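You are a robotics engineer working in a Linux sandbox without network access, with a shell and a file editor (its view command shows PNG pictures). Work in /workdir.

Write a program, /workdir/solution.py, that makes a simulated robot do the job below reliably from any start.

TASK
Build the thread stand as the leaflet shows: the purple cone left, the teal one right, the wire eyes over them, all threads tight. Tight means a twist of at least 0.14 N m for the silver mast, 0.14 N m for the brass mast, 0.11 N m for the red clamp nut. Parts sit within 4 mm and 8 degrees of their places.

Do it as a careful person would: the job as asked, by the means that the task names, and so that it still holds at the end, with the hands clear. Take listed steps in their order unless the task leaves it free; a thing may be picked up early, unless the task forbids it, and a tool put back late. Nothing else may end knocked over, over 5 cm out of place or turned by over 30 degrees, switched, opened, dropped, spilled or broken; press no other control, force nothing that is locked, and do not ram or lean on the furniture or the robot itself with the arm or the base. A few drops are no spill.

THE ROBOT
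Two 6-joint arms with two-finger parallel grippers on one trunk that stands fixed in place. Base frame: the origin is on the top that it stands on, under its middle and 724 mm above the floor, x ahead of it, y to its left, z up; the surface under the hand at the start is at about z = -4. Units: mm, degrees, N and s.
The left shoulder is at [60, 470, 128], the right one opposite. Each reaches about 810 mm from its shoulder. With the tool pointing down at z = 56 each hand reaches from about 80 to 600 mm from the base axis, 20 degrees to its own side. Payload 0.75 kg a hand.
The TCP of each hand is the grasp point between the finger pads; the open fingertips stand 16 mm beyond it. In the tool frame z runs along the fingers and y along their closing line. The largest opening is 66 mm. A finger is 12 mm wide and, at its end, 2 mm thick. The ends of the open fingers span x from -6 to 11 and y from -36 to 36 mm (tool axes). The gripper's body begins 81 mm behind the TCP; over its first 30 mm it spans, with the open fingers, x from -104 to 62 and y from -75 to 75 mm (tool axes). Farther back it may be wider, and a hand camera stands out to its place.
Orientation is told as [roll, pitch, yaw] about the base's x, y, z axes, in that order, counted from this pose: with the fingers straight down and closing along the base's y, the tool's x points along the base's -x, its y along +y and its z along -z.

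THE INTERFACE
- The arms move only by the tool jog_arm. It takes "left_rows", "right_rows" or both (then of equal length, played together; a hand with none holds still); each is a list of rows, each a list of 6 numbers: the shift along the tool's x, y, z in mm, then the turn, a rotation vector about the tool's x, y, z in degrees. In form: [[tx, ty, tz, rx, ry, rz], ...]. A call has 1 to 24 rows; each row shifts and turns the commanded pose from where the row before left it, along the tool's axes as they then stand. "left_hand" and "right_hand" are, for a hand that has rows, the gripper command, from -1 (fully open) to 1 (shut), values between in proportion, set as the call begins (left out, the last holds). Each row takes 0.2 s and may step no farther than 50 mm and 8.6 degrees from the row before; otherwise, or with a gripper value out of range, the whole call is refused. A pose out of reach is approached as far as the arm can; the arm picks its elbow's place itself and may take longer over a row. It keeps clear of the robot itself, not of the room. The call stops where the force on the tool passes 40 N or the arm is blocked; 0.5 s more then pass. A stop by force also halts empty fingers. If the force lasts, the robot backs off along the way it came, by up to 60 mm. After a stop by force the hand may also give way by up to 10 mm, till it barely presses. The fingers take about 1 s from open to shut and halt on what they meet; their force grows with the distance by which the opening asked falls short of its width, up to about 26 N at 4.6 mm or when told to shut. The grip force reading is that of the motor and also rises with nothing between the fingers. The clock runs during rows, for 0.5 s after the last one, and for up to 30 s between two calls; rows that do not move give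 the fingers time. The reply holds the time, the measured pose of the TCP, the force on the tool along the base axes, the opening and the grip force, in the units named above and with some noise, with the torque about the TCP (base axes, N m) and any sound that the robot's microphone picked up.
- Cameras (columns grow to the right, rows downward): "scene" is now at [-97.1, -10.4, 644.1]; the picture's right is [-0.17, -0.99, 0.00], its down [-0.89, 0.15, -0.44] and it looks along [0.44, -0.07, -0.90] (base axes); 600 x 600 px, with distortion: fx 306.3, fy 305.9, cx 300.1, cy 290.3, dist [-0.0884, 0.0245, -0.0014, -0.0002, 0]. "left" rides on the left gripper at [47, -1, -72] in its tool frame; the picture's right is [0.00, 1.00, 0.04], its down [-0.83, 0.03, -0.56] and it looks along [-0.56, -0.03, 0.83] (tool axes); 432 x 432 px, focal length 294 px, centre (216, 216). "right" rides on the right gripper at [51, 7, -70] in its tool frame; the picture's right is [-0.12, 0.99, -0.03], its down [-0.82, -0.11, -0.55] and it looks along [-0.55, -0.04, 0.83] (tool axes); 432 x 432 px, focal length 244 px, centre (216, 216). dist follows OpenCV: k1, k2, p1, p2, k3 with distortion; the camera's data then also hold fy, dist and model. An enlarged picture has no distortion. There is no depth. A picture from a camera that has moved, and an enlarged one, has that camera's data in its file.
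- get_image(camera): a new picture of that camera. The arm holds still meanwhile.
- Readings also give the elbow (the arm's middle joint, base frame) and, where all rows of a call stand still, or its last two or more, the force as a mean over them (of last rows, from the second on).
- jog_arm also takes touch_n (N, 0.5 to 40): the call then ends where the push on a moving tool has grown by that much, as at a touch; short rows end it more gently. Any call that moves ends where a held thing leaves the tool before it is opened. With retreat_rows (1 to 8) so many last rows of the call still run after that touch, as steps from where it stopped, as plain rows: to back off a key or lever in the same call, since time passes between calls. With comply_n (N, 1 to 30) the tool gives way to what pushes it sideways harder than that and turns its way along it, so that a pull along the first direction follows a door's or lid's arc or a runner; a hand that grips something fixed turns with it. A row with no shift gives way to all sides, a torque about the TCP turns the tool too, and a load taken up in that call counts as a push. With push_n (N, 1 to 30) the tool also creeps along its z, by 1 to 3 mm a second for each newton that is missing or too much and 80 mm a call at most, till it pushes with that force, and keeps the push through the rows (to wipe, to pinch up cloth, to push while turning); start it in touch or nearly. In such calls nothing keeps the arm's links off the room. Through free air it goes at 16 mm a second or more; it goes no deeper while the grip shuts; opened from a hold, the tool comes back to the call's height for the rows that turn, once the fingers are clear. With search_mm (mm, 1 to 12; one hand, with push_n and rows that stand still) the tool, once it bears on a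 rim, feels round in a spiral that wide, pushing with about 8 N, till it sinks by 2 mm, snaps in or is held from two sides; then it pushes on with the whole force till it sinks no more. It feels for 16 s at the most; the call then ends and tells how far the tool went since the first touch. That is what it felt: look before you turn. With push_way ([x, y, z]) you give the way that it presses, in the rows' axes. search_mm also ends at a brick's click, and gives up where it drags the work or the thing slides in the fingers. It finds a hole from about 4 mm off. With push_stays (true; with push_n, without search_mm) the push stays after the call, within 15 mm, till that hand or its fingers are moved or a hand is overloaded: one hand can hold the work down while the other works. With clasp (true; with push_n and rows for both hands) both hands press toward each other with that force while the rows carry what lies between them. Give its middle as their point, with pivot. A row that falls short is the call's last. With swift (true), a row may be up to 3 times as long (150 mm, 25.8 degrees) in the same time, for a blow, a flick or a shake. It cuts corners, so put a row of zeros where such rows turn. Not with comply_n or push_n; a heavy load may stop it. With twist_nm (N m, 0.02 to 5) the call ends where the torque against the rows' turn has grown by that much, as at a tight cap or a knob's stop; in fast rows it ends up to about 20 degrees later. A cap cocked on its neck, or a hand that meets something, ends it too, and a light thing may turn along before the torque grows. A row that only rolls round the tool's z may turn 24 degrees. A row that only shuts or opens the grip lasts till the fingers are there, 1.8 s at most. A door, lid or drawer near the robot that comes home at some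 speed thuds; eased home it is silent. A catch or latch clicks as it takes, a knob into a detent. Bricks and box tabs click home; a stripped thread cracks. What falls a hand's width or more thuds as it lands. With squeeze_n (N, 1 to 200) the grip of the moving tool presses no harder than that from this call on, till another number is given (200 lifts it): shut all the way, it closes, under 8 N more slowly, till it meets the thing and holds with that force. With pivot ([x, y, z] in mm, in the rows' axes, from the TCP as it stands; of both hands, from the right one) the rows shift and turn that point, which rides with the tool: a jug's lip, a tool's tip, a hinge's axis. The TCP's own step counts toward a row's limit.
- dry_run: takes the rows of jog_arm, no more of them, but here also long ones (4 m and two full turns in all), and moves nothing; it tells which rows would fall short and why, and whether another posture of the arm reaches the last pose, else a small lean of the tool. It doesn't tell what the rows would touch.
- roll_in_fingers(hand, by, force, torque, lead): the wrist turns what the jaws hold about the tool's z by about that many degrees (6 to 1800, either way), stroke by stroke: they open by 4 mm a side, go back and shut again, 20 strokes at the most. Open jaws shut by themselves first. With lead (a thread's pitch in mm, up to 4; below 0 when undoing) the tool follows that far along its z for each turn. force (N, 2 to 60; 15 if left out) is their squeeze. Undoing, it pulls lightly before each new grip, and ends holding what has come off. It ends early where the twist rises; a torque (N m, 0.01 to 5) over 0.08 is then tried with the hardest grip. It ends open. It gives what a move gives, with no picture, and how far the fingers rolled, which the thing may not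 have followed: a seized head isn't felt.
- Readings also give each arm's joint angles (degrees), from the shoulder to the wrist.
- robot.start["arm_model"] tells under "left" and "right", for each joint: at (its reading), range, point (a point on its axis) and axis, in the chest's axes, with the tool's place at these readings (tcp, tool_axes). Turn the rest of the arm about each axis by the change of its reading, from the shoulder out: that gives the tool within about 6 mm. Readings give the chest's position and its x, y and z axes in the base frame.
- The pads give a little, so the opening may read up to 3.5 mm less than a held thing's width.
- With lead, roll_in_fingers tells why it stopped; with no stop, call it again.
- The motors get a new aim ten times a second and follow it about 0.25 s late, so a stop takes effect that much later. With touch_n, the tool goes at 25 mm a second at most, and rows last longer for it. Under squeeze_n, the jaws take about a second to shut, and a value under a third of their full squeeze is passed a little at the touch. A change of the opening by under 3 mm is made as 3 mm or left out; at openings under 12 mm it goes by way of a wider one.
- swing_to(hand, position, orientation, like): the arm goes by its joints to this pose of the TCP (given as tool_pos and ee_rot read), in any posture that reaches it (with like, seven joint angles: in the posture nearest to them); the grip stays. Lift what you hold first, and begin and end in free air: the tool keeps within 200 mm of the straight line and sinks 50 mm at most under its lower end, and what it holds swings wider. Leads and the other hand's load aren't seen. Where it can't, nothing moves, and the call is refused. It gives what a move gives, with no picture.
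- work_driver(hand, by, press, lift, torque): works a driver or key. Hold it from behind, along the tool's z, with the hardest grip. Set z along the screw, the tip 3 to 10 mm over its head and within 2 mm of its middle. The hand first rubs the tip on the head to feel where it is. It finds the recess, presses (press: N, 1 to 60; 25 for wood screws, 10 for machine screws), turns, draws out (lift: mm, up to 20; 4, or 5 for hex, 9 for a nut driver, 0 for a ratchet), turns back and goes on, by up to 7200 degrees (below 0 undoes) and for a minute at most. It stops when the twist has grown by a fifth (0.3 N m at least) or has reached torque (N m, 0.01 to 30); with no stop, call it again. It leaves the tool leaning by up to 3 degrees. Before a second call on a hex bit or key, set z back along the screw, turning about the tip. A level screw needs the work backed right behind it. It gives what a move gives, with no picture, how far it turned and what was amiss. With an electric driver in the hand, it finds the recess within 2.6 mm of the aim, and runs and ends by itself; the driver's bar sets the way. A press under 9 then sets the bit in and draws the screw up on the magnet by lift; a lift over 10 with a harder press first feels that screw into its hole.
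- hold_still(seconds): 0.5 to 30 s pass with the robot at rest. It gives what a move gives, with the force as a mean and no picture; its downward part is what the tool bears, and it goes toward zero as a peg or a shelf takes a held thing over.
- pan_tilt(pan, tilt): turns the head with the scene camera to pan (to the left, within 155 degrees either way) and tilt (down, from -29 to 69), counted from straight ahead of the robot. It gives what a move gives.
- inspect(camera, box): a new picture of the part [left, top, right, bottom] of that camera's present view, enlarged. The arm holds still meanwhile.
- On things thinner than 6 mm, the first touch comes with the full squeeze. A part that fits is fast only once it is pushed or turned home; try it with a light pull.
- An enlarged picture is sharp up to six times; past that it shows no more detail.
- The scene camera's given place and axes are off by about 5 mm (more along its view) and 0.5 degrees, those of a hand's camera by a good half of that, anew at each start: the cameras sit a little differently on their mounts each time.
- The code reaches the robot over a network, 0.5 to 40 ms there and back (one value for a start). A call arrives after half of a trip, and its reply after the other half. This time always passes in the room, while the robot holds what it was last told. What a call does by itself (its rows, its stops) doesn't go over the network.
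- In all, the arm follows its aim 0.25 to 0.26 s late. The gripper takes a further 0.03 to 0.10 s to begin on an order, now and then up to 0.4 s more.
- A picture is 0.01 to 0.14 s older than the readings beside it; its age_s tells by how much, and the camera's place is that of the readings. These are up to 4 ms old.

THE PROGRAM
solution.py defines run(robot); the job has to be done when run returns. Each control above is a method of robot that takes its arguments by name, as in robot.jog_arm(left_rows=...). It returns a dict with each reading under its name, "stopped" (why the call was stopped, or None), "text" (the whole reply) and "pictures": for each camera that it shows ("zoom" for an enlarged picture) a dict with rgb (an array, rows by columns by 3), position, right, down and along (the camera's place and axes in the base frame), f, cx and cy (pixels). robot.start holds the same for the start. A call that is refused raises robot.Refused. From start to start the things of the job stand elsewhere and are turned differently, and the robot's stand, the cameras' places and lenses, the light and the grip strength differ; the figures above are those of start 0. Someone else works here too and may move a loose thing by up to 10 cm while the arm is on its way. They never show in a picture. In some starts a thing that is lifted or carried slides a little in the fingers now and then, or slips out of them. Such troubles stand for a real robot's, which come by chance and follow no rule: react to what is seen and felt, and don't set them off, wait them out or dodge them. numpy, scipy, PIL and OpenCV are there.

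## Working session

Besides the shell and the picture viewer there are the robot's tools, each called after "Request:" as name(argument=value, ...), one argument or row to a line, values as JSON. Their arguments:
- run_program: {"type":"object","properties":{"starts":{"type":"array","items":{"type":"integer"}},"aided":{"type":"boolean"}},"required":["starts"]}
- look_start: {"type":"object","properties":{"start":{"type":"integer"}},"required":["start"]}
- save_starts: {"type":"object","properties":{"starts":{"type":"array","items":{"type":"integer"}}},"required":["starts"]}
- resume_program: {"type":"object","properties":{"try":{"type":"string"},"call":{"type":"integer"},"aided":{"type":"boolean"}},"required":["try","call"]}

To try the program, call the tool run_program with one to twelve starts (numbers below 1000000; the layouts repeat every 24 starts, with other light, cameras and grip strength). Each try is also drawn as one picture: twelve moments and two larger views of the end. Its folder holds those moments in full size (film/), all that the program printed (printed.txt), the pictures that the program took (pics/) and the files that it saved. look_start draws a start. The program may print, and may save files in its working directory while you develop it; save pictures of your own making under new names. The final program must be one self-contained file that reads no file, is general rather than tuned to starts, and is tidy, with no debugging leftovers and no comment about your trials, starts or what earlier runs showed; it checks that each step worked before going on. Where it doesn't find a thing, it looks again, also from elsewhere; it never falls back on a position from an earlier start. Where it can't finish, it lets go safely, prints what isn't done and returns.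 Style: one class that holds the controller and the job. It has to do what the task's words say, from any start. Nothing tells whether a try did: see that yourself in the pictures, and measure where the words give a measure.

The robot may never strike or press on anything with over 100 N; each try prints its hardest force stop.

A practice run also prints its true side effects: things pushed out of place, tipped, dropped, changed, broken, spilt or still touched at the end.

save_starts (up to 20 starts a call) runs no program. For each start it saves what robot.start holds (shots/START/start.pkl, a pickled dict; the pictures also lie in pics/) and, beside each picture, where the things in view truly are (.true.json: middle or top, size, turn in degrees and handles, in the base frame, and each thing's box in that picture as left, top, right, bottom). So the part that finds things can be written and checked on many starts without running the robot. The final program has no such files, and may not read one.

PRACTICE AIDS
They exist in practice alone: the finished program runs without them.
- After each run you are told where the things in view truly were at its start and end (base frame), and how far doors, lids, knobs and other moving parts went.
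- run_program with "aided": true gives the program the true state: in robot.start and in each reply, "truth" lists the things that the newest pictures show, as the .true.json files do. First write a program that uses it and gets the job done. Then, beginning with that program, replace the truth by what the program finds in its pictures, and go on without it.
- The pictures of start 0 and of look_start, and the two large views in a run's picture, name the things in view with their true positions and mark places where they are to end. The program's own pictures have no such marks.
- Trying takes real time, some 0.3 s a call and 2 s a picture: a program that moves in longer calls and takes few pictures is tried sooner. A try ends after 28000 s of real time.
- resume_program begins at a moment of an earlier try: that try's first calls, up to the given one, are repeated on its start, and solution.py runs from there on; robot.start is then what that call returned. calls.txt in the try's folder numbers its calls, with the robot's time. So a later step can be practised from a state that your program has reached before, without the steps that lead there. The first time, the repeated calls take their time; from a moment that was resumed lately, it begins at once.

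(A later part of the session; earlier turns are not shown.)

```bash
cd /workdir && cat dev/src/e_job.py
```

```text
    # ------------------------------------------------------------ choosing grips

    def standoff(self, part):
        """The tool's shift from a grip to where the fingers are clear of the part."""
        spot = GRIPS[part.kind]
        return shift(z=-(2 * part.middle[2] - spot.height - spot.depth / 2 + 30))

    def costs(self, arm, part, tools, rise, gaps):
        """How awkward it is to enter grips along the fingers and to leave upward, or the reverse."""
        back = self.standoff(part)
        joints = self.joints_at(arm, np.array([tools, tools @ scaled(back, 0.4), tools @ back,
                                               shift(z=rise / 2) @ tools, shift(z=rise) @ tools]))
        room, slant, costs = slack(joints).min(0), 180 - lean(tools), np.full(len(tools), np.inf)
        if (able := (room > 0) & (slant < 65)).any():
            joints = joints[:, able]
            near = gaps(joints).min(0)
            costs[able] = np.where(near > -1, 30 * np.exp(-near / 3), np.inf) + slant[able] / 20 \
                + 20 / (room[able] + 1) + (joints ** 2).max(0) @ (0, 0, 0, 1, 0, 1 / 3)
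        return costs

    def choose(self, part, options):
        """The best of some scored tool poses that the robot permits, if there is one."""
        refused = []
        for option in ranked(option for option in options if np.isfinite(option.score)):
            if not any(option.arm is other.arm and alike(option.tool, other.tool, 14)
                       for other in refused):
                if self.permitted(option.arm, [option.tool @ self.standoff(part), option.tool]):
                    return option
                refused.append(option)
        return None

    def plan(self, part, start, goal, rise=0):
        """The arm and the grip that suit best to take a part from one pose to another, if any."""
        spot, options = GRIPS[part.kind], []
        headings = (90, 270) if part.kind == "bar" else np.arange(0, 360, 15)
        for arm in self.arms:
            gaps = self.clearance(arm, gape(spot), ignore=part, alone=True)
            for tilt, shallower in product(range(-168, 181, 12), (0, max(12 - spot.depth, 1.5))):
                holds = grips(spot, tilt, headings) @ shift(z=-shallower)
                tools = start @ holds
                costs = self.costs(arm, part, tools, 35, gaps) + 6 * (shallower > 0)
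                if np.isfinite(costs.min()):
                    put = self.costs(arm, part, goal @ holds, rise + 20, gaps)
                    costs += put if part.kind == "bar" else put.min()
                    costs += 3 * sum(alike(tools, tried, 25) for tried in part.tried)
                    options += [Bag(score=-cost, arm=arm, grip=grip, tool=tool)
                                for cost, grip, tool in zip(costs, holds, tools)]
        return self.choose(part, options)

    def delivery(self, part, goal, rise=0):
        """The best way, if there is any, to lower the held part to a goal."""
        arm, headings = part.holder, np.arange(0, 1 if part.kind == "bar" else 360, 5) * DEG
        tools = goal @ spin("z", headings) @ inv(part.own.value)
        gaps = self.clearance(arm, gape(GRIPS[part.kind]), ignore=part)
        costs = self.costs(arm, part, tools, rise + 15, gaps)
        return self.choose(part, [Bag(score=-cost, arm=arm, tool=tool)
                                  for cost, tool in zip(costs, tools)])

    def tool_for(self, part, goal):
        """The tool's pose that puts the held part at a goal; a round one keeps its heading."""
        turn = heading(inv(goal) @ self.place(part)) * (part.kind != "bar")
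        return goal @ spin("z", turn) @ inv(part.own.value)

    def resting_places(self, part):
        """Poses in which a part may be laid on free spots of the board, the upright ones first."""
        points, spots = self.obstacles(part), grid(range(-90, 91, 15), range(-270, 271, 15))
        others = cKDTree(points[points[:, 2] > 2, :2])
        room = np.minimum(others.query(spots)[0], (BOARD - abs(spots)).min(1) + 10)
        spots = [spots[(room * (abs(spots[:, 1] - y) < 90)).argmax()] for y in (0, 180, -180)]
        tilts = {"bar": [0], "saucer": [0, 72]}.get(part.kind, [0, 92])
        for tilt, spot, yaw in product(tilts, spots, range(0, 360, 45)):
            turn = spin("z", yaw * DEG) @ spin("y", tilt * DEG)
            cloud = turned(turn, part.cloud - part.middle)
            if others.query(cloud[:, :2] + spot)[0].min() > 10:
                yield pose([*spot, -cloud[:, 2].min()]) @ turn @ pose(-part.middle)

    # ------------------------------------------------------------ handling parts

    def cameras(self):
        return [self.head] + [arm.camera for arm in self.arms]

    def reach_in(self, arm, part, grip, spot):
        """Brings the open fingers round a part, after a close look at it."""
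        back, expected = self.standoff(part), self.place(part)
        self.park(self.other(arm))
        self.travel(arm, expected @ grip @ back)
        self.fingers(arm, gape(spot))
        self.doubt(part.own, spread(0.7, 0.7) * (not part.holder))
        views = self.look(self.standing(), self.middle(part), part.radius + 25,
                          [self.head, arm.camera], wide=[arm.camera])
        if part.match < SURE + 0.08 and not part.holder:
            self.track(views, part, spread(1, 2), pose(part.middle))
            if part.kind in ("nut", "saucer"):
                turns = attitudes(part.kind, False) + attitudes(part.kind, True)
                self.reconsider(views[1:], part, pose(self.middle(part)) @ turns @ pose(-part.middle))
            if part.match < LIKELY:
                self.find(part, views[:1], SURE)
                raise RuntimeError(f"the {part.name} is not where it was")
            if not alike(self.place(part), expected, 15):
                raise RuntimeError(f"the {part.name} does not lie as it seemed to")
        if part.match < 0.3:
            raise RuntimeError(f"the {part.name} is not seen before the fingers")
        goal = self.place(part) @ grip
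        self.settle(arm, goal @ back, 2)
        self.glide(arm, goal @ shift(z=-4))
        self.settle(arm, goal)

    def grasp(self, part, plan):
        """Shuts the fingers on a part."""
        arm, spot = plan.arm, GRIPS[part.kind]
        part.tried.append(plan.tool)
        self.reach_in(arm, part, plan.grip, spot)
        self.fingers(arm, 0)
        if abs(arm.opening * self.scale.value[0] - spot.width + 1.5) > 5:
            raise RuntimeError(f"the fingers have missed the {part.name}")
        tool, point = self.place(arm), (0, 0, spot.height)
        off = carry(inv(tool) @ self.place(part), point) - carry(inv(plan.grip), point)
        self.suppose(part, tool @ pose(off * (1, 0, 1)) @ inv(plan.grip), SLIP, arm, about=tool)

    def watch(self, part, centre, radius, slip=1):
        """Sees with all cameras how a held part sits in the fingers."""
        self.doubt(part.own, slip * SLIP, inv(part.own.value))
        views = self.look([part] + self.standing(), centre, radius, self.cameras())
        self.track(views, part, SLIP, inv(part.own.value))
        if part.match < 0.3:
            raise RuntimeError(f"the {part.name} is not seen in the fingers")

    def lift(self, part):
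        self.glide(part.holder, shift(z=35) @ self.place(part.holder), 6)
        self.watch(part, self.middle(part), part.radius + 25, slip=0)

    def bring(self, part, goal, rise=0):
        """Carries the held part to some height over a goal."""
        if not (way := self.delivery(part, goal, rise)):
            raise RuntimeError(f"the {part.name} can't reach its place in this grip")
        self.travel(way.arm, shift(z=rise + 15) @ way.tool)

    def align(self, part, goal, within):
        """Steers the held part to a pose by sight."""
        for _ in range(4):
            self.settle(part.holder, self.tool_for(part, goal), 0.8 * within, part.own.value[:3, 3])
            self.watch(part, goal[:3, 3], max(part.radius, 60), slip=0.1)
            if length((self.place(part) - goal)[:2, 3]) < within:
                break

    def insert(self, part):
        """Gets the held part started on its stud or spindle, or in its hole."""
        arm, fit = part.holder, SEATS[part.kind]
        self.watch(part, self.middle(part), part.radius + 45)
        for attempt in range(6):
            aside = spin("z", 2.4 * attempt) @ shift(0.2 * attempt) @ spin("z", -2.4 * attempt)
            mouth = self.seat(part) @ aside @ shift(z=fit.entry)
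            self.align(part, mouth @ shift(z=2.5), fit.aim)
            self.glide(arm, self.tool_for(part, mouth @ shift(z=-8)), 2)
            self.watch(part, mouth[:3, 3], max(part.radius, 60))
            if self.sits(part, fit.entry - 4):
                return
            self.glide(arm, shift(z=fit.entry + 6 - self.height(part)) @ self.place(arm), 3)
            self.check_stand(self.support(part))
        raise RuntimeError(f"the {part.name} does not go on")

    def lower(self, part):
        """Slides the held part down to its seat and leaves it there."""
        arm, start, end = part.holder, self.height(part), SEATS[part.kind].release
        for height in np.linspace(start, end, 2 + int(abs(start - end) / 15))[1:]:
            self.glide(arm, self.tool_for(part, self.seat(part) @ shift(z=height)), 4)
            if self.height(part) > height + 8:
                break
        self.let_go(arm, part, GRIPS[part.kind], self.foot)

    def lay_down(self, part, places):
        """Sets the held part down in the first of some poses that the hand can reach."""
        place = next((place for place in places if self.delivery(part, place)), None)
        if place is None:
            raise RuntimeError(f"there is no place to lay the {part.name} down")
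        self.bring(part, place)
        self.settle(part.holder, self.tool_for(part, shift(z=8) @ place))
        self.glide(part.holder, self.tool_for(part, place), 2)
        self.let_go(part.holder, part, GRIPS[part.kind], None)

    def withdraw(self, arm, part, spot):
        self.fingers(arm, gape(spot))
        self.glide(arm, self.place(arm) @ self.standoff(part))

    def let_go(self, arm, part, spot, holder):
        """Opens the fingers, draws them back and looks at the part."""
        self.suppose(part, self.place(part), spread(1, 1.5) * (1, 1, 2.5, 1, 1, 1), holder)
        self.withdraw(arm, part, spot)
        self.check_stand(part)

    def check_stand(self, thing):
        """Measures the stand, which may have been pushed a little, and one thing on or near it."""
        self.doubt(self.base, 0.1 * PUSH)
        self.doubt(self.foot.own, PUSH)
        centre = carry(self.place(self.foot), (0, 0, 40))
        views = self.look(self.standing(), centre, 130, self.cameras())
        if self.foot.match < SURE:
            self.track(views, self.foot, PUSH)
        views = self.look(self.standing(), self.middle(thing), thing.radius + 20, self.cameras())
        if thing.match < SURE and thing is not self.foot:
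            self.track(views, thing, spread(1, 1.5), pose(thing.middle))
            if thing.match < 0.35:
                thing.known, thing.holder = False, None
                raise RuntimeError(f"the {thing.name} is not seen where it should be")

    # ------------------------------------------------------------ screwing

    def arc(self, part, spot, tilts):
        """Brings a hand round a part, and gives the grips of its longest clockwise stroke."""
        arcs = []
        for arm, tilt in product(self.arms, tilts):
            options = grips(spot, tilt, np.arange(360, 0, -NOTCH))
            tools = self.place(part) @ options
            joints = self.joints_at(arm, np.array([tools, tools @ self.standoff(part)]))
            gaps = self.clearance(arm, gape(spot), ignore=part, alone=True)
            run = longest_run((slack(joints[0]) > 4) & (gaps(joints[0]) > 1)
                              & (abs(joints[0] - np.roll(joints[0], 1, 0)).max(1) < 30 * DEG))
            doors = np.flatnonzero((slack(joints[1]) > -2)[run] & (gaps(joints[1]) > 1)[run])
            if len(run) > 8 and len(doors):
                arcs.append(Bag(score=len(run) - tilt / 4, arm=arm, spot=spot, grips=options[run],
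                                door=doors[len(doors) // 2], stride=1 if tilt else 3))
        if not arcs:
            raise RuntimeError(f"no hand can turn the {part.name}")
        arc = ranked(arcs)[0]
        self.reach_in(arc.arm, part, arc.grips[arc.door], spot)
        arc.tools = self.place(part) @ arc.grips
        return arc

    def swing(self, arc, end, rise=0):
        """Moves the hand along the arc, raised by so much on the way; returns a stop's reason."""
        start = length(self.joints_at(arc.arm, arc.tools) - arc.arm.joints).argmin()
        count = max(int(np.ceil(abs(end - start) / arc.stride)), 1)
        tools = arc.tools[np.linspace(start, end, count + 1).round().astype(int)]
        tools = np.concatenate([shift(z=rise) @ tools, tools[-1:]]) if rise else tools[1:]
        return self.follow(arc.arm, self.joints_at(arc.arm, tools), swift=True)

    def swing_back(self, arc, end):
        """Opens the fingers and takes them along the arc, clear of what lies below."""
        self.fingers(arc.arm, gape(arc.spot))
        if stopped := self.swing(arc, end, 7 * (arc.stride == 1)):
            raise RuntimeError(f"the {arc.arm.name} arm was stopped: {stopped}")

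    def swing_on(self, arc, end):
        """Turns the gripped part, and tells whether it is still well between the fingers."""
        return not self.swing(arc, end) and arc.arm.opening * self.scale.value[0] > arc.spot.width - 4

    def run_down(self, part, turns):
        """Spins a part down its thread by so many turns."""
        spot = GRIPS["flutes" if part.kind == "nut" and turns < 4 else part.kind]
        arc = self.arc(part, spot, (0, 10, 20, 30, 40))
        notches = int(turns * 360 / NOTCH)
        while notches > 0:
            stroke = min(notches, len(arc.tools) - 1)
            self.swing_back(arc, 0)
            self.settle(arc.arm, arc.tools[0], 1.5)
            self.fingers(arc.arm, 0, 8 if part.kind == "nut" else 16)
            if not self.swing_on(arc, stroke):
                break
            notches -= stroke
        self.swing_back(arc, arc.door)
        self.suppose(part, self.place(part) @ shift(z=-turns * SEATS[part.kind].pitch), PUSH)
        self.let_go(arc.arm, part, arc.spot, self.foot)

    def wrench(self, arc, finish):
        """Makes one slow stroke, which ends when the thread is tight; tells whether it is."""
        arm, first = arc.arm, max(len(arc.tools) // 2 - 12, 0)
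        self.swing_back(arc, first)
        self.settle(arm, arc.tools[first])
        self.fingers(arm, 0, finish.squeeze)
        narrowest, twist = arm.opening, 0
        for notch in range(first + 1, len(arc.tools) - first):
            if not self.swing_on(arc, notch):
                break
            narrowest, twist = min(narrowest, arm.opening), max(twist, arm.twist)
            if twist > (finish.least if arm.opening > narrowest + finish.apart else finish.most):
                return True
        return False

    def tighten(self, part):
        """Turns a part by its flutes till it is tight."""
        finish = NUT_FINISH if part.kind == "nut" else MAST_FINISH
        arc = self.arc(part, finish.spot, finish.tilts)
        part.tight = any(self.wrench(arc, finish) for _ in range(5))
        self.swing_back(arc, arc.door)
        self.let_go(arc.arm, part, arc.spot, self.foot)

    def skew(self):
        """Sees by how many degrees the guide bar is turned on its mast."""
        bar, seat = self.bar, self.seat(self.bar)

        def agreement(place):
            self.suppose(bar, place, HINGE, self.foot)
            self.project(outlines := self.outlines(views, [bar]))
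            return sum(edge_score(outline.view, outline.local[None], outline.along[None], 2).sum()
                       for outline in outlines)

        self.suppose(bar, seat, HINGE, self.foot)
        views = self.look(self.standing(), seat[:3, 3], 110, self.cameras())
        if bar.match < SURE:
            before = self.belief()
            best = max(seat @ spin("z", np.arange(0, 180, 2) * DEG), key=agreement)
            self.believe(before)
            self.reconsider(views, bar, best @ spin("z", np.array([0, np.pi])))
        if bar.match < 0.35:
            raise RuntimeError(f"the {bar.name} is not seen on its mast")
        return heading(self.misfit(bar)) / DEG

    def slacken(self, nut):
        """Undoes the nut by one stroke, which frees the guide bar."""
        arc, nut.tight = self.arc(nut, NUT_FINISH.spot, NUT_FINISH.tilts), False
        self.swing_back(arc, len(arc.tools) - 1)
        self.settle(arc.arm, arc.tools[-1])
        self.fingers(arc.arm, 0)
        for notch in reversed(range(len(arc.tools) - 1)):
            if not self.swing_on(arc, notch):
                break
        self.swing_back(arc, arc.door)
        self.let_go(arc.arm, nut, arc.spot, self.foot)

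    def turn_bar(self, degrees):
        """Takes the loose guide bar beside the nut and turns it on its mast."""
        bar, start = self.bar, self.place(self.bar)
        goal = start @ spin("z", degrees * DEG)
        for beside in (shift(y=38), shift(y=-38)):
            if plan := self.plan(bar, start @ beside, goal @ beside):
                self.reach_in(plan.arm, bar, beside @ plan.grip, GRIPS["bar"])
                self.fingers(plan.arm, 0, 8)
                self.glide(plan.arm, goal @ beside @ plan.grip, 3)
                self.settle(plan.arm, goal @ beside @ plan.grip)
                self.suppose(bar, goal, HINGE, self.foot)
                self.withdraw(plan.arm, bar, GRIPS["bar"])
                self.check_stand(self.foot)
                return
        raise RuntimeError(f"no hand can turn the {bar.name}")

    def square_bar(self, nut):
        """Brings the guide bar back over the cones if it has been brushed aside."""
        for _ in range(14):
            if abs(skew := self.skew()) < (6 if nut.tight else 2.5):
                return
            if nut.tight:
                self.slacken(nut)
            else:
                self.turn_bar(-np.clip(skew, -18, 18))
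        raise RuntimeError(f"the {self.bar.name} does not stay over the cones")

    # ------------------------------------------------------------ the job

    def support(self, part):
        return next(thing for thing in self.things
                    if thing.kind == SEATS[part.kind].on and thing.side in (0, part.side))

    def seat(self, part):
        """Where a part belongs, going by the thing that carries it."""
        support = self.support(part)
        axes = self.place(support if support.kind == "spindle" else self.foot)[:3, :3]
        return pose(carry(self.place(support), SEATS[part.kind].at * (1, part.side, 1)), axes)

    def misfit(self, part):
        return inv(self.seat(part)) @ self.place(part)

    def height(self, part):
        return self.misfit(part)[2, 3]

    def sits(self, part, height):
        """Tells whether a part is in line with its seat and less than so high over it."""
        off = self.misfit(part)
        return part.known and length(off[:2, 3]) < 3.5 and off[2, 3] < height and lean(off) < 7

    def done(self, part):
        return part.holder is self.foot and self.sits(part, 2.5) \
            and (part.tight or not SEATS[part.kind].thread)

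    def mount(self, part):
        """Fetches a part and sets it on its seat, or lays it where a hand can do so."""
        fit = SEATS[part.kind]
        goal, rise = self.seat(part) @ shift(z=fit.release), fit.entry - fit.release
        start = self.place(part)
        if not self.held(part):
            if not (plan := self.plan(part, start, goal, rise)):
                for place in self.resting_places(part):
                    plan = self.plan(part, start, place)
                    if plan and (lean(place) < lean(start) - 60 or self.plan(part, place, goal, rise)):
                        self.grasp(part, plan)
                        self.lift(part)
                        self.lay_down(part, [place])
                        return
                raise RuntimeError(f"no hand can take the {part.name} to its seat")
            self.grasp(part, plan)
        if not self.sits(part, fit.entry - 4):
            self.lift(part)
            self.bring(part, goal, rise)
            self.insert(part)
        self.lower(part)

    def screw(self, part):
        """Runs a part down its thread and tightens it; the nut only over a square bar."""
        fit = SEATS[part.kind]
        for _ in range(5):
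            if part.kind == "nut":
                self.square_bar(part)
            if part.tight or not self.sits(part, fit.thread + 2.5):
                break
            turns = self.height(part) / fit.pitch - 0.35
            if turns > 1.2:
                self.run_down(part, turns)
            else:
                self.tighten(part)

    def advance(self, part):
        """Checks the table, then does what a part still needs."""
        self.review()
        if not part.known:
            self.seek(part)
        twins = [other for other in self.parts if other.kind == part.kind and not other.side]
        if len(twins) == 2:
            twins.sort(key=lambda twin: self.middle(twin)[1] * twin.known)
            twins[0].side, twins[1].side = -1, 1
        thread = SEATS[part.kind].thread
        if self.held(part) or not self.sits(part, thread + 2.5):
            self.mount(part)
        if thread and self.sits(part, thread + 2.5):
            self.screw(part)

    def review(self):
        """Parks the empty hands, checks that all is where it was, and finds what is not."""
        for arm in self.arms:
            if not self.load(arm):
                self.park(arm)
        self.doubt(self.base, 0.1 * PUSH)
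        self.doubt(self.foot.own, 0.3 * PUSH)
        self.fit([self.view(self.head, (0, y, 30), 220) for y in (280, 0, -280)], self.standing())
        if min(self.board.match, self.foot.match) < 0.3 and not self.find_board():
            raise RuntimeError("the board with the foot is not seen")
        missing = [part for part in self.parts if not part.holder and (
            not part.known or part.shown > 30 and part.match < (LIKELY if part.tried else SURE))]
        views = self.overview(self.head) if missing else []
        for part in sorted(missing, key=lambda part: (part.kind == "silver", -part.radius)):
            self.find(part, views)

    def seek(self, part):
        """Looks for a part with the hands' cameras, and with the arms in other postures."""
        for least in (SURE, LIKELY):
            if any(self.find(part, self.overview(arm.camera), least) for arm in self.arms):
                return
            for arm in self.arms:
                for _ in self.vantages(arm):
                    if self.find(part, self.overview(arm.camera) + self.overview(self.head), least):
                        return
        raise RuntimeError(f"the {part.name} was not found")

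    def back_off(self):
        """Opens the empty hands and draws them back from whatever they are near."""
        for arm in self.arms:
            if not self.load(arm) and not self.parked(arm):
                self.fingers(arm, min(arm.opening + 18, OPEN))
                tool = self.place(arm)
                ways = np.array([tool @ shift(z=-70), shift(z=70) @ tool, tool])
                gaps = self.clearance(arm, arm.opening)(self.joints_at(arm, ways))
                self.glide(arm, ways[np.minimum(gaps, 5).argmax()])

    def recover(self, part, afresh):
        """Sorts things out after a mishap; a lost part may have fallen onto its seat."""
        self.back_off()
        if self.held(part) and afresh:
            self.lay_down(part, self.resting_places(part))
        elif not part.known:
            before = self.belief()
            self.suppose(part, self.seat(part) @ shift(z=SEATS[part.kind].thread),
                         spread(0.7, 1) * (1, 1, 4, 1, 1, 4), self.foot)
            self.look([part], self.middle(part), part.radius + 20, self.cameras())
            if part.match < 0.55:
                self.believe(before)
                part.known, part.holder = False, None

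    def attempt(self, step, *arguments):
        """Runs a step and tells whether it went without a mishap."""
        try:
            step(*arguments)
        except (RuntimeError, self.robot.Refused) as mishap:
            print(f"Mishap: {mishap}.")
            return False
        return True

    def install(self, part):
        """Works on a part till it is done, and tells whether it is."""
        for count in range(9):
            if not self.attempt(self.advance, part):
                self.attempt(self.recover, part, count % 2)
            if self.done(part):
                return True
        return False

    def survey(self):
        """Clears the view, finds the board and the parts, and learns the arms' errors."""
        for arm in self.arms:
            if not self.parked(arm):
                halfway = pose((230, arm.side * 380, 270), arm.reading[:3, :3])
                for joints in (joints_for(inv(arm.shoulder) @ halfway), arm.rest):
                    self.follow(arm, self.sweep(arm.joints, joints))
        pans = [-25, 25, 0]
        while not self.find_board():
            if not pans:
                raise RuntimeError("the board with the foot was not found")
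            self.command("pan_tilt", pan=pans.pop(), tilt=60)
            self.view(self.head)
        self.review()
        for arm in self.arms:
            self.look(self.standing(), None, 0, [], [arm.camera])
        for arm in self.arms:
            for _ in self.vantages(arm):
                self.look(self.standing(), self.middle(self.foot), 120, [arm.camera], [arm.camera])

    def finish(self):
        """Lays down what is still held, clears the hands and takes a last look at the stand."""
        for part in filter(self.held, self.parts):
            self.lay_down(part, self.resting_places(part))
        for arm in self.arms:
            self.park(arm)
        for part in self.parts:
            if part.holder is self.foot and part.kind == "cone":
                self.doubt(part.own, spread(1, 1))
                self.check_stand(part)
        if self.bar.holder is self.foot and abs(self.skew()) > 8:
            print("Not done: the wire eyes are not over the cones.")

    def build(self):
        """Fits the parts in the leaflet's order, and says what isn't done."""
        if self.attempt(self.survey) or self.attempt(self.survey):
            for part in self.parts:
                if not self.install(part):
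                    break
            if not self.attempt(self.finish):
                self.attempt(self.back_off)
                self.attempt(self.finish)
        for part in self.parts:
            if not self.done(part):
                print(f"Not done: the {part.name} is not fast in its place.")
```

```bash
cd /workdir && cat dev/src/b_filter.py dev/src/c_vision.py
```

```text
class ThreadStandBuilder:
    """The controller and the job."""

    def __init__(self, robot):
        self.robot, self.unknowns, self.cov = robot, [], np.zeros((0, 0))
        self.scale = self.unknown(np.ones(1), [0.03])
        self.base = self.unknown(SAME, np.zeros(6))
        self.head = self.new_camera("scene", None, spread(6, 0.6))
        self.arms = [self.new_arm("left", 1), self.new_arm("right", -1)]
        self.things = []
        self.board = self.new_thing("parts board", "board")
        self.foot = self.new_thing("foot", "foot")
        self.parts = [self.new_thing(*entry) for entry in (
            ("silver mast", "silver", "grey"), ("brass mast", "brass", "yellow"),
            ("spindle", "spindle", "wood"), ("spindle", "spindle", "wood"),
            ("saucer", "saucer", "black"), ("saucer", "saucer", "black"),
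            ("purple cone", "cone", "purple", 1), ("teal cone", "cone", "teal", -1),
            ("guide bar", "bar", "black"), ("clamp nut", "nut", "red"))]
        self.bar = self.parts[-2]

    def new_camera(self, name, holder, sigma):
        picture = self.robot.start["pictures"][name]
        link = inv(holder.reading if holder else SAME) @ camera_pose(picture)
        return Bag(name=name, holder=holder, link=link, own=self.unknown(SAME, sigma),
                   size=len(picture["rgb"]), focal=picture["f"],
                   centre=np.array([picture["cx"], picture["cy"]]),
                   bulge=picture.get("dist", (0, 0))[:2])

    def new_arm(self, name, side):
        arm = Bag(name=name, side=side, shoulder=shift(60, side * 470, 127.8), lead=np.zeros(6),
                  root=self.unknown(SAME, spread(7, 0.4)), play=self.unknown(SAME, PLAY),
                  offsets=self.unknown(np.zeros(6), np.array([1, 1, 1, 2.5, 2.5, 2.5]) * DEG),
                  flex=self.unknown(np.zeros(6), np.array([0, 0.15, 0.25, 0.5, 0.5, 0]) * DEG))
        arm.rest = joints_for(shift(170, -side * 70, 122) @ spin("z", -side * 82 * DEG)
                              @ spin("y", -30 * DEG) @ DOWN)
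        self.read(arm, self.robot.start)
        arm.camera = self.new_camera(name, arm, spread(3, 0.3))
        return arm

    def new_thing(self, name, kind, colour=None, side=0):
        cloud = skin(SHAPES[kind], 7 if kind == "board" else 4)
        middle = (cloud.min(0) + cloud.max(0)) / 2
        self.things.append(Bag(
            name=name, kind=kind, colour=colour, side=side, solids=SHAPES[kind], cloud=cloud,
            middle=middle, radius=length(cloud - middle).max(), own=self.unknown(SAME, np.zeros(6)),
            holder=None, known=False, tight=False, tried=[]))
        return self.things[-1]

    def read(self, arm, reply):
        axes = Rotation.from_euler("xyz", reply[arm.name + "_ee_rot"], degrees=True).as_matrix()
        arm.reading = pose(reply[arm.name + "_tool_pos"], axes) @ DOWN
        arm.joints = joints_for(inv(arm.shoulder) @ arm.reading)
        arm.opening = reply[arm.name + "_grip_width"]
        arm.twist = -arm.reading[:3, 2] @ reply[arm.name + "_ft_torque"]

    # ------------------------------------------------------------ the filter

    def unknown(self, value, sigma):
        """Adds a pose or a vector to the filter's state."""
        start, self.cov = len(self.cov), block_diag(self.cov, np.diag(np.square(sigma)))
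        self.unknowns.append(Bag(value=value, span=slice(start, len(self.cov))))
        return self.unknowns[-1]

    def nudge(self, step):
        for item in self.unknowns:
            part = step[item.span]
            item.value = item.value @ motion(part) if item.value.ndim == 2 else item.value + part

    def doubt(self, item, sigma, about=SAME, keep=1.0):
        """Adds uncertainty to a pose, along the axes of a frame that is given from that pose."""
        noise = adjoint(about) * sigma
        self.cov[item.span] *= keep
        self.cov[:, item.span] *= keep
        self.cov[item.span, item.span] += noise @ noise.T

    def cov_root(self):
        return np.linalg.cholesky(self.cov + 1e-10 * np.eye(len(self.cov)))

    def belief(self):
        return [item.value for item in self.unknowns], self.cov.copy()

    def believe(self, belief):
        for item, value in zip(self.unknowns, belief[0]):
            item.value = value
        self.cov = belief[1].copy()

    def suppose(self, thing, place, sigma, holder=None, about=None):
        """Starts a thing's estimate afresh: loose, or riding in a hand or on the foot."""
        thing.known, thing.holder = True, holder
        thing.own.value = inv(self.place(holder) if holder else SAME) @ place
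        about = pose(place[:3, 3]) if about is None else about
        self.doubt(thing.own, sigma, inv(place) @ about, keep=0)

    def extend(self, frame, link, item):
        """Goes on from a frame along a piece of the robot and through an uncertain pose."""
        place, slopes = frame[0], frame[1].copy()
        slopes[:3, self.scale.span.start] += turned(place, link[:3, 3])
        place = place @ scaled(link, self.scale.value) @ item.value
        slopes[:, item.span] = adjoint(place)
        return place, slopes

    def frame(self, item):
        """The world pose of a tool, camera or thing, and its twists by each state variable."""
        world = SAME, np.zeros((6, len(self.cov)))
        base = self.extend(world, SAME, self.base)
        if hasattr(item, "solids"):
            return self.extend(self.frame(item.holder) if item.holder else world, SAME, item.own)
        if hasattr(item, "focal"):
            return self.extend(self.frame(item.holder) if item.holder else base, item.link, item.own)
        root, slopes = self.extend(base, item.shoulder, item.root)
        torque = weight_on(item.joints)
        bones = np.array(links(item.joints + item.offsets.value + item.flex.value * torque))
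        placed = root @ scaled(bones, self.scale.value)
        axes = joint_axes(placed)
        slopes[:, item.offsets.span] = np.c_[np.cross(placed[:, :3, 3], axes), axes].T
        slopes[:, item.flex.span] = slopes[:, item.offsets.span] * torque
        return self.extend((root, slopes), bones[-1], item.play)

    def place(self, item):
        return self.frame(item)[0]

    def middle(self, thing):
        return carry(self.place(thing), thing.middle)

    def cloud(self, thing):
        return carry(self.place(thing), thing.cloud)

    def root(self, arm):
        return self.base.value @ scaled(arm.shoulder, self.scale.value) @ arm.root.value

    def joints_at(self, arm, tool):
        """The joint readings at which the tool truly is at the given world poses."""
        joints = joints_for(scaled(inv(self.root(arm)) @ tool @ inv(arm.play.value),
                                   1 / self.scale.value))
        return joints - arm.offsets.value - arm.flex.value * weight_on(joints - arm.offsets.value)

    def bones(self, arm, joints):
        """World frames of the joints at the given readings; the last is the tool's."""
        joints = joints + arm.offsets.value + arm.flex.value * weight_on(joints)
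        frames = self.root(arm) @ scaled(np.array(links(joints)), self.scale.value)
        frames[-1] = frames[-1] @ arm.play.value
        return frames

    def body(self, arm, joints, hand):
        """The arm and the given balls of its hand as balls in the world."""
        frames = self.bones(arm, joints)
        pieces = [(frames[link], balls * self.scale.value)
                  for link, balls in (*ARM_BALLS.items(), (5, hand))]
        centres = np.concatenate([carry(frame, balls[:, :3]) for frame, balls in pieces], -2)
        radii = np.concatenate([balls[:, 3:] for _, balls in pieces])
        return np.concatenate([centres, radii + 0 * centres[..., :1]], -1)

    # ------------------------------------------------------------ seeing

    def view(self, camera, centre=None, radius=0):
        """A camera's whole picture, or one enlarged around a ball in the world."""
        if centre is None:
            picture = self.robot.get_image(camera=camera.name)["pictures"][camera.name]
        else:
            local = carry(inv(self.place(camera)), centre)
            depth = max(local[2], 1)
            ray = np.clip(local[:2] / depth, -1.3, 1.3)
            ray *= 1 + np.dot(camera.bulge, (ray @ ray) ** np.array([1, 2]))
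            half = np.clip(radius * camera.focal / depth, camera.size / 12, camera.size / 2 - 2)
            middle = np.clip(camera.centre + camera.focal * ray, half, camera.size - half)
            box = np.r_[middle - half, middle + half].round(1).tolist()
            picture = self.robot.inspect(camera=camera.name, box=box)["pictures"]["zoom"]
        if arm := camera.holder:
            arm.reading = camera_pose(picture) @ inv(camera.link)
            arm.joints = joints_for(inv(arm.shoulder) @ arm.reading)
        else:
            camera.link = camera_pose(picture)
        rgb = np.ascontiguousarray(picture["rgb"], np.uint8)
        return Bag(camera=camera, rgb=rgb, focal=picture["f"], fields={}, slopes=gradients(rgb),
                   centre=np.array([picture["cx"], picture["cy"]]) - 0.5,
                   light=cv2.GaussianBlur(rgb.mean(2, dtype=np.float32), (0, 0), 0.8) + 40)

    def visible(self, view, points):
        """Tells which world points are in a picture and hidden by no thing and no arm."""
        camera = self.place(view.camera)
        eye, local = camera[:3, 3], carry(inv(camera), points)
        seen = (local[:, 2] > 20) & (abs(pixels(view, local) / len(view.rgb) - 0.5) < 0.485).all(1)
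        for arm in self.arms:
            balls = self.body(arm, arm.joints, hand_balls(arm.opening))
            ahead = carry(inv(camera), balls[:, :3])[:, 2] > balls[:, 3]
            seen[seen] = ~behind_balls(balls[ahead], points[seen], eye)
        for thing in self.things:
            if thing.known:
                back = inv(self.place(thing))
                inside, from_eye = carry(back, points), carry(back, eye)
                near = seen & behind_balls(np.r_[thing.middle, thing.radius][None], inside, from_eye)
                for solid in thing.solids if near.any() else ():
                    seen[near] &= ~hides(solid, inside[near], from_eye)
        return seen

    def outlines(self, views, things, gap=5):
        """What each picture should show of each thing, as points some pixels apart."""
        found = []
        for view in views:
            eye, drawn = self.place(view.camera)[:3, 3], []
            for thing in things:
                place = self.place(thing)
                from_eye = carry(inv(place), eye)
                apart = max(gap * length(from_eye - thing.middle) / view.focal, thing.radius / 50, 1)
                points, ways = outline_of(thing.solids, from_eye, apart)
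                drawn.append((points, ways, carry(place, points)))
            seen = np.split(self.visible(view, np.vstack([entry[2] for entry in drawn])),
                            np.cumsum([len(entry[0]) for entry in drawn]))
            found += [Bag(view=view, thing=thing, points=points[keep], ways=ways[keep])
                      for thing, (points, ways, _), keep in zip(things, drawn, seen) if keep.sum() > 5]
        return found

    def project(self, outlines):
        """Brings outlines into their cameras' frames, with their twists by the state."""
        for outline in outlines:
            camera, camera_slopes = self.frame(outline.view.camera)
            place, slopes = self.frame(outline.thing)
            outline.local = carry(inv(camera) @ place, outline.points)
            outline.along = turned(inv(camera) @ place, outline.ways)
            outline.slopes = adjoint(inv(camera)) @ (slopes - camera_slopes)

    def search(self, views, things):
        """Moves the estimate to where the outlines match best, by sampling its uncertainty."""
        outlines, root = self.outlines(views, things), self.cov_root()
        self.project(outlines)
        for outline in outlines:
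            stride = 1 + len(outline.local) // (30 + int(outline.thing.radius / 3))
            outline.local, outline.along = outline.local[::stride], outline.along[::stride]
            twists = (outline.slopes @ root).T[:, None]
            outline.moves = twists[..., :3] + np.cross(twists[..., 3:], outline.local)
            outline.turns = np.cross(twists[..., 3:], outline.along)
        if not outlines:
            return
        moves = np.hstack([outline.moves.reshape(len(root), -1) for outline in outlines])
        sizes, axes = np.linalg.eigh(moves @ moves.T / moves.shape[1])
        sizes, axes = sizes[-9:], axes[:, -9:]
        mean, cov, random = np.zeros(9), np.eye(9), np.random.default_rng(0)
        for _ in range(12):
            blur = np.sqrt(sizes @ np.diag(cov))
            if blur < 0.7:
                break
            tries = random.multivariate_normal(mean, 1.5 * cov, 1500)
            score, steps = -0.5 * (tries ** 2).sum(1), tries @ axes.T
            for outline in outlines:
                score += edge_score(outline.view, outline.local + np.tensordot(steps, outline.moves, 1),
                                    outline.along + np.tensordot(steps, outline.turns, 1),
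                                    np.clip(blur / 2.5, 0.8, 8)).sum(1)
            best = tries[np.argsort(-score)[:25]]
            mean, cov = best[:12].mean(0), 0.85 * np.cov(best.T) + 0.15 * cov
        self.nudge(root @ axes @ mean)

    def fit(self, views, things, reaches=(4, 2.5, 1.5)):
        """Updates the filter with the edges found near the outlines, and rates each match."""
        outlines, root = self.outlines(views, things), self.cov_root()
        total, information = np.zeros(len(root)), np.eye(len(root))
        for reach in reaches if outlines else ():
            self.project(outlines)
            rows, offsets, strengths, wide, fine, weights = (
                np.concatenate(column) for column in zip(*(measure(item, reach) for item in outlines)))
            rows, step = rows @ root, np.zeros(len(root))
            for share in (1, 0.75, 0.5, 0.25, 0, 0):
                sigma = fine * np.maximum(wide / fine, 1) ** share
                odds = strengths * np.exp(-0.5 * ((offsets.T - rows @ step) / sigma).T ** 2)
                trust = odds.sum(1) / (odds.sum(1) + 0.15)
                wanted = (odds * offsets).sum(1) / (odds.sum(1) + 1e-12)
                weighted = rows.T * (weights * trust / sigma ** 2)
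                information = np.eye(len(root)) + weighted @ rows
                step = np.linalg.solve(information, weighted @ wanted - total)
            total += step
            self.nudge(root @ step)
        self.cov = root @ np.linalg.solve(information, root.T)
        self.rate(outlines, things)

    def rate(self, outlines, things):
        """Notes for each thing how many outline points show, and which share of them on edges."""
        self.project(outlines)
        for thing in things:
            hits = [[]]
            for outline in outlines:
                if outline.thing is thing:
                    _, offsets, strengths, _, fine, _ = measure(outline, 1)
                    hits.append((np.minimum(2 * strengths, 1) * (abs(offsets.T) < 1.8 * fine).T).max(1))
            hits = np.concatenate(hits)
            thing.shown, thing.match = len(hits), hits.sum() / max(len(hits), 1)

    def look(self, things, centre, radius, cameras, wide=()):
        """Updates the filter from enlarged pictures of a place, and from some whole pictures."""
        views = [self.view(camera) for camera in wide]
        views += [self.view(camera, centre, radius) for camera in cameras]
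        self.search(views, things)
        self.fit(views, things)
        return views

    def track(self, views, thing, sigma, about=SAME):
        """Follows a thing that has shifted by some multiple of sigma, if that fits better."""
        for factor in (3, 7):
            before, match = self.belief(), thing.match
            self.doubt(thing.own, factor * sigma, about)
            self.search(views, [thing])
            self.fit(views, [thing])
            if thing.match < max(match + 0.04, LIKELY):
                self.believe(before)
                thing.match = match
            if thing.match > SURE:
                break

    def reconsider(self, views, thing, places):
        """Fits a thing afresh from several poses, and keeps the estimate that matches best."""
        before = self.belief()
        best = Bag(score=thing.match + 0.04, match=thing.match, belief=before)
        for place in places:
            self.suppose(thing, place, spread(3, 12), thing.holder, pose(carry(place, thing.middle)))
            self.fit(views, [thing], (5, 3))
            self.fit(views, [thing], (2.5, 1.5))
            if thing.shown > 60 and thing.match > best.score:
                best = Bag(score=thing.match, match=thing.match, belief=self.belief())
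            self.believe(before)
        self.believe(best.belief)
        thing.match = best.match

    # ------------------------------------------------------------ finding

    def scan(self, view, solids, spots):
        """The spot and the heading at which some level solids fit a picture's edges best."""
        camera, found = self.place(view.camera), []
        points, ways = outline_of(solids, camera[:3, 3] - spots.mean(0), 25)
        for yaw in np.arange(-60, 60, 2) * DEG:
            places = pose(spots) @ spin("z", yaw)
            seen = inv(camera) @ places
            scores = edge_score(view, carry(seen, points), turned(seen, ways), 6).sum(1)
            found.append(Bag(score=scores.max(), place=places[scores.argmax()]))
        return ranked(found)[0].place

    def find_board(self):
        """Seeks the board, which fixes the world frame, and the foot; tells whether both show."""
        both, self.base.value = [self.board, self.foot], SAME
        view = self.view(self.head, (240, 0, 0), 560)
        plates = [self.board.solids[0], prism(self.foot.solids[0].corners, 0, PLATE, FOOT_PLACE)]
        spots = grid(range(100, 450, 8), range(-240, 240, 8), [7])
        self.base.value = inv(self.scan(view, plates, spots))
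        self.doubt(self.base, spread(8, 2) * (1, 1, 1, 0.1, 0.1, 1), keep=0)
        self.suppose(self.board, SAME, np.zeros(6))
        self.suppose(self.foot, FOOT_PLACE, PUSH)
        self.search([view], both)
        self.fit([view], both, (12, 8, 4))
        self.fit([self.view(self.head, (0, y, 0), 170) for y in (0, 190, -190)], both)
        if self.foot.match < 0.3:
            view = self.view(self.head, FOOT_PLACE[:3, 3], 250)
            spots = grid(range(-70, 160, 5), range(-120, 120, 5), [0])
            self.suppose(self.foot, self.scan(view, self.foot.solids, spots), 3 * PUSH)
            self.fit([view], [self.foot], (8, 4, 2))
        return min(self.board.match, self.foot.match) >= 0.3

    def ground(self, points):
        """Height of the table, the board or the foot's plate under some points."""
        plate, on_foot = self.foot.solids[0], carry(inv(self.place(self.foot)), points)
        inside = (on_foot[..., :2] @ plate.normals.T < (plate.normals * plate.corners).sum(1)).all(-1)
        return np.where(inside, PLATE, np.where((abs(points[..., :2]) < BOARD).all(-1), 0, TABLE))

    def sightings(self, view, thing, turns):
        """Scored poses at which a picture shows a part's colour and outline, at rest."""
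        camera, mask, found = self.place(view.camera), coloured(view.rgb, thing.colour), []
        spots = grid(np.arange(-290, 250, 2.5), np.arange(-560, 560, 2.5), [0])
        spots[:, 2] = self.ground(spots)
        heights = [-turned(turn, thing.cloud - thing.middle)[:, 2].min() for turn in turns]
        local = carry(inv(camera), spots + [0, 0, heights[0]])
        wide = int((80 if thing.kind == "bar" else 16) * view.focal / np.median(length(local))) + 1
        spots = spots[values_at(cv2.blur(mask, (wide, wide)), pixels(view, local)) > 0.15]
        body = skin(thing.solids[:1], 4)
        body = 0.8 * body[::len(body) // 20] + 0.2 * body.mean(0) - thing.middle
        cells = np.floor(spots[:, :2] / 80) @ [1, 100]
        for cell, (turn, height) in product(np.unique(cells), zip(turns, heights)):
            middles = spots[cells == cell] + [0, 0, height]
            local, facing = carry(inv(camera), middles)[:, None], inv(camera) @ turn
            tint = values_at(mask, pixels(view, local + turned(facing, body))).mean(1)
            keep = tint > (0.25 if thing.radius < 40 else 0.5)
            if keep.any():
                eye = turned(inv(turn), camera[:3, 3] - middles[keep].mean(0)) + thing.middle
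                points, ways = outline_of(thing.solids, eye, 5)
                shown = ~hides(thing.solids[0], points, eye)
                scores = edge_score(view, local[keep] + turned(facing, points[shown] - thing.middle),
                                    turned(facing, ways[shown]), 1.7)
                scores = balanced(scores) * np.minimum(tint[keep], 0.7) ** 0.5
                found += [Bag(score=scores[i], view=view, middle=middles[keep][i], turn=turn)
                          for i in np.argsort(-scores)[:10]]
        return found

    def examine(self, view, thing, guess):
        """Fits a guessed pose to a picture, and slides it along the line of sight till it rests."""
        self.suppose(thing, guess, spread(3, 5), about=pose(carry(guess, thing.middle)))
        self.fit([view], [thing], (5, 3, 2))
        place, sight = self.place(thing), self.middle(thing) - self.place(view.camera)[:3, 3]
        upright = lean(place) < 8
        if upright:
            place = pose(self.middle(thing)) @ spin("z", heading(place)) @ pose(-thing.middle)
        places = pose(np.arange(25, -25, -0.5)[:, None] * sight / min(sight[2], -30)) @ place
        clouds = carry(places, thing.cloud)
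        resting = places[abs((clouds[..., 2] - self.ground(clouds)).min(1)).argmin()]
        self.suppose(thing, resting, np.r_[3, 3, 1, np.array([2, 2, 4]) * DEG] * (1 if upright else 2))
        self.fit([view], [thing])

    def guesses(self, thing, views, fallen, vacant):
        """The three poses, clear of the other parts, at which some pictures show a part best."""
        before, turns, picks = self.belief(), attitudes(thing.kind, fallen), []
        for guess in ranked(sum((self.sightings(view, thing, turns) for view in views), [])):
            guess.place = pose(guess.middle) @ guess.turn @ pose(-thing.middle)
            if len(picks) < 16 and all(length(guess.middle - pick.middle) > 12
                                       or lean(inv(guess.turn) @ pick.turn) > 18 for pick in picks):
                if vacant(guess.place):
                    picks.append(guess)
        for pick in picks:
            self.examine(pick.view, thing, pick.place)
            pick.score, pick.place = thing.match * min(thing.shown / 30, 1), self.place(thing)
            self.believe(before)
        return ranked(picks)[:3]

    def find(self, thing, views, least=LIKELY):
        """Seeks a loose part where it last was, then in some pictures; tells whether it shows."""
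        others = cKDTree(np.vstack([self.cloud(other) for other in self.parts
                                    if other.known and other is not thing] + [(0, 0, 1e4)]))

        def vacant(place):
            return np.median(others.query(carry(place, thing.cloud[::9]))[0]) > 5

        last = [Bag(score=1, place=self.place(thing), view=views[0])] if thing.known else []
        before, best = self.belief(), Bag(score=least, belief=None)
        for fallen in (None, False, True):
            for pick in last if fallen is None else self.guesses(thing, views, fallen, vacant):
                if pick.score > best.score - 0.15:
                    middle = carry(pick.place, thing.middle)
                    close = self.view(pick.view.camera, middle, thing.radius + 25)
                    self.examine(close, thing, pick.place)
                    if thing.shown > 30 and thing.match > best.score and vacant(self.place(thing)):
                        best = Bag(score=thing.match, belief=self.belief())
                    self.believe(before)
            if best.score > SURE:
                break
        thing.known, thing.holder = best.belief is not None, None
        self.believe(best.belief or before)
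        return thing.known

    def overview(self, camera):
        """Enlarged pictures that cover as much of the table as a camera sees."""
        centres = grid((-110, 90), (360, 120, -120, -360), [30])
        if camera.holder:
            centres = centres[np.argsort(-unit(carry(inv(self.place(camera)), centres))[:, 2])[:4]]
        return [self.view(camera, centre, 185) for centre in centres]
```

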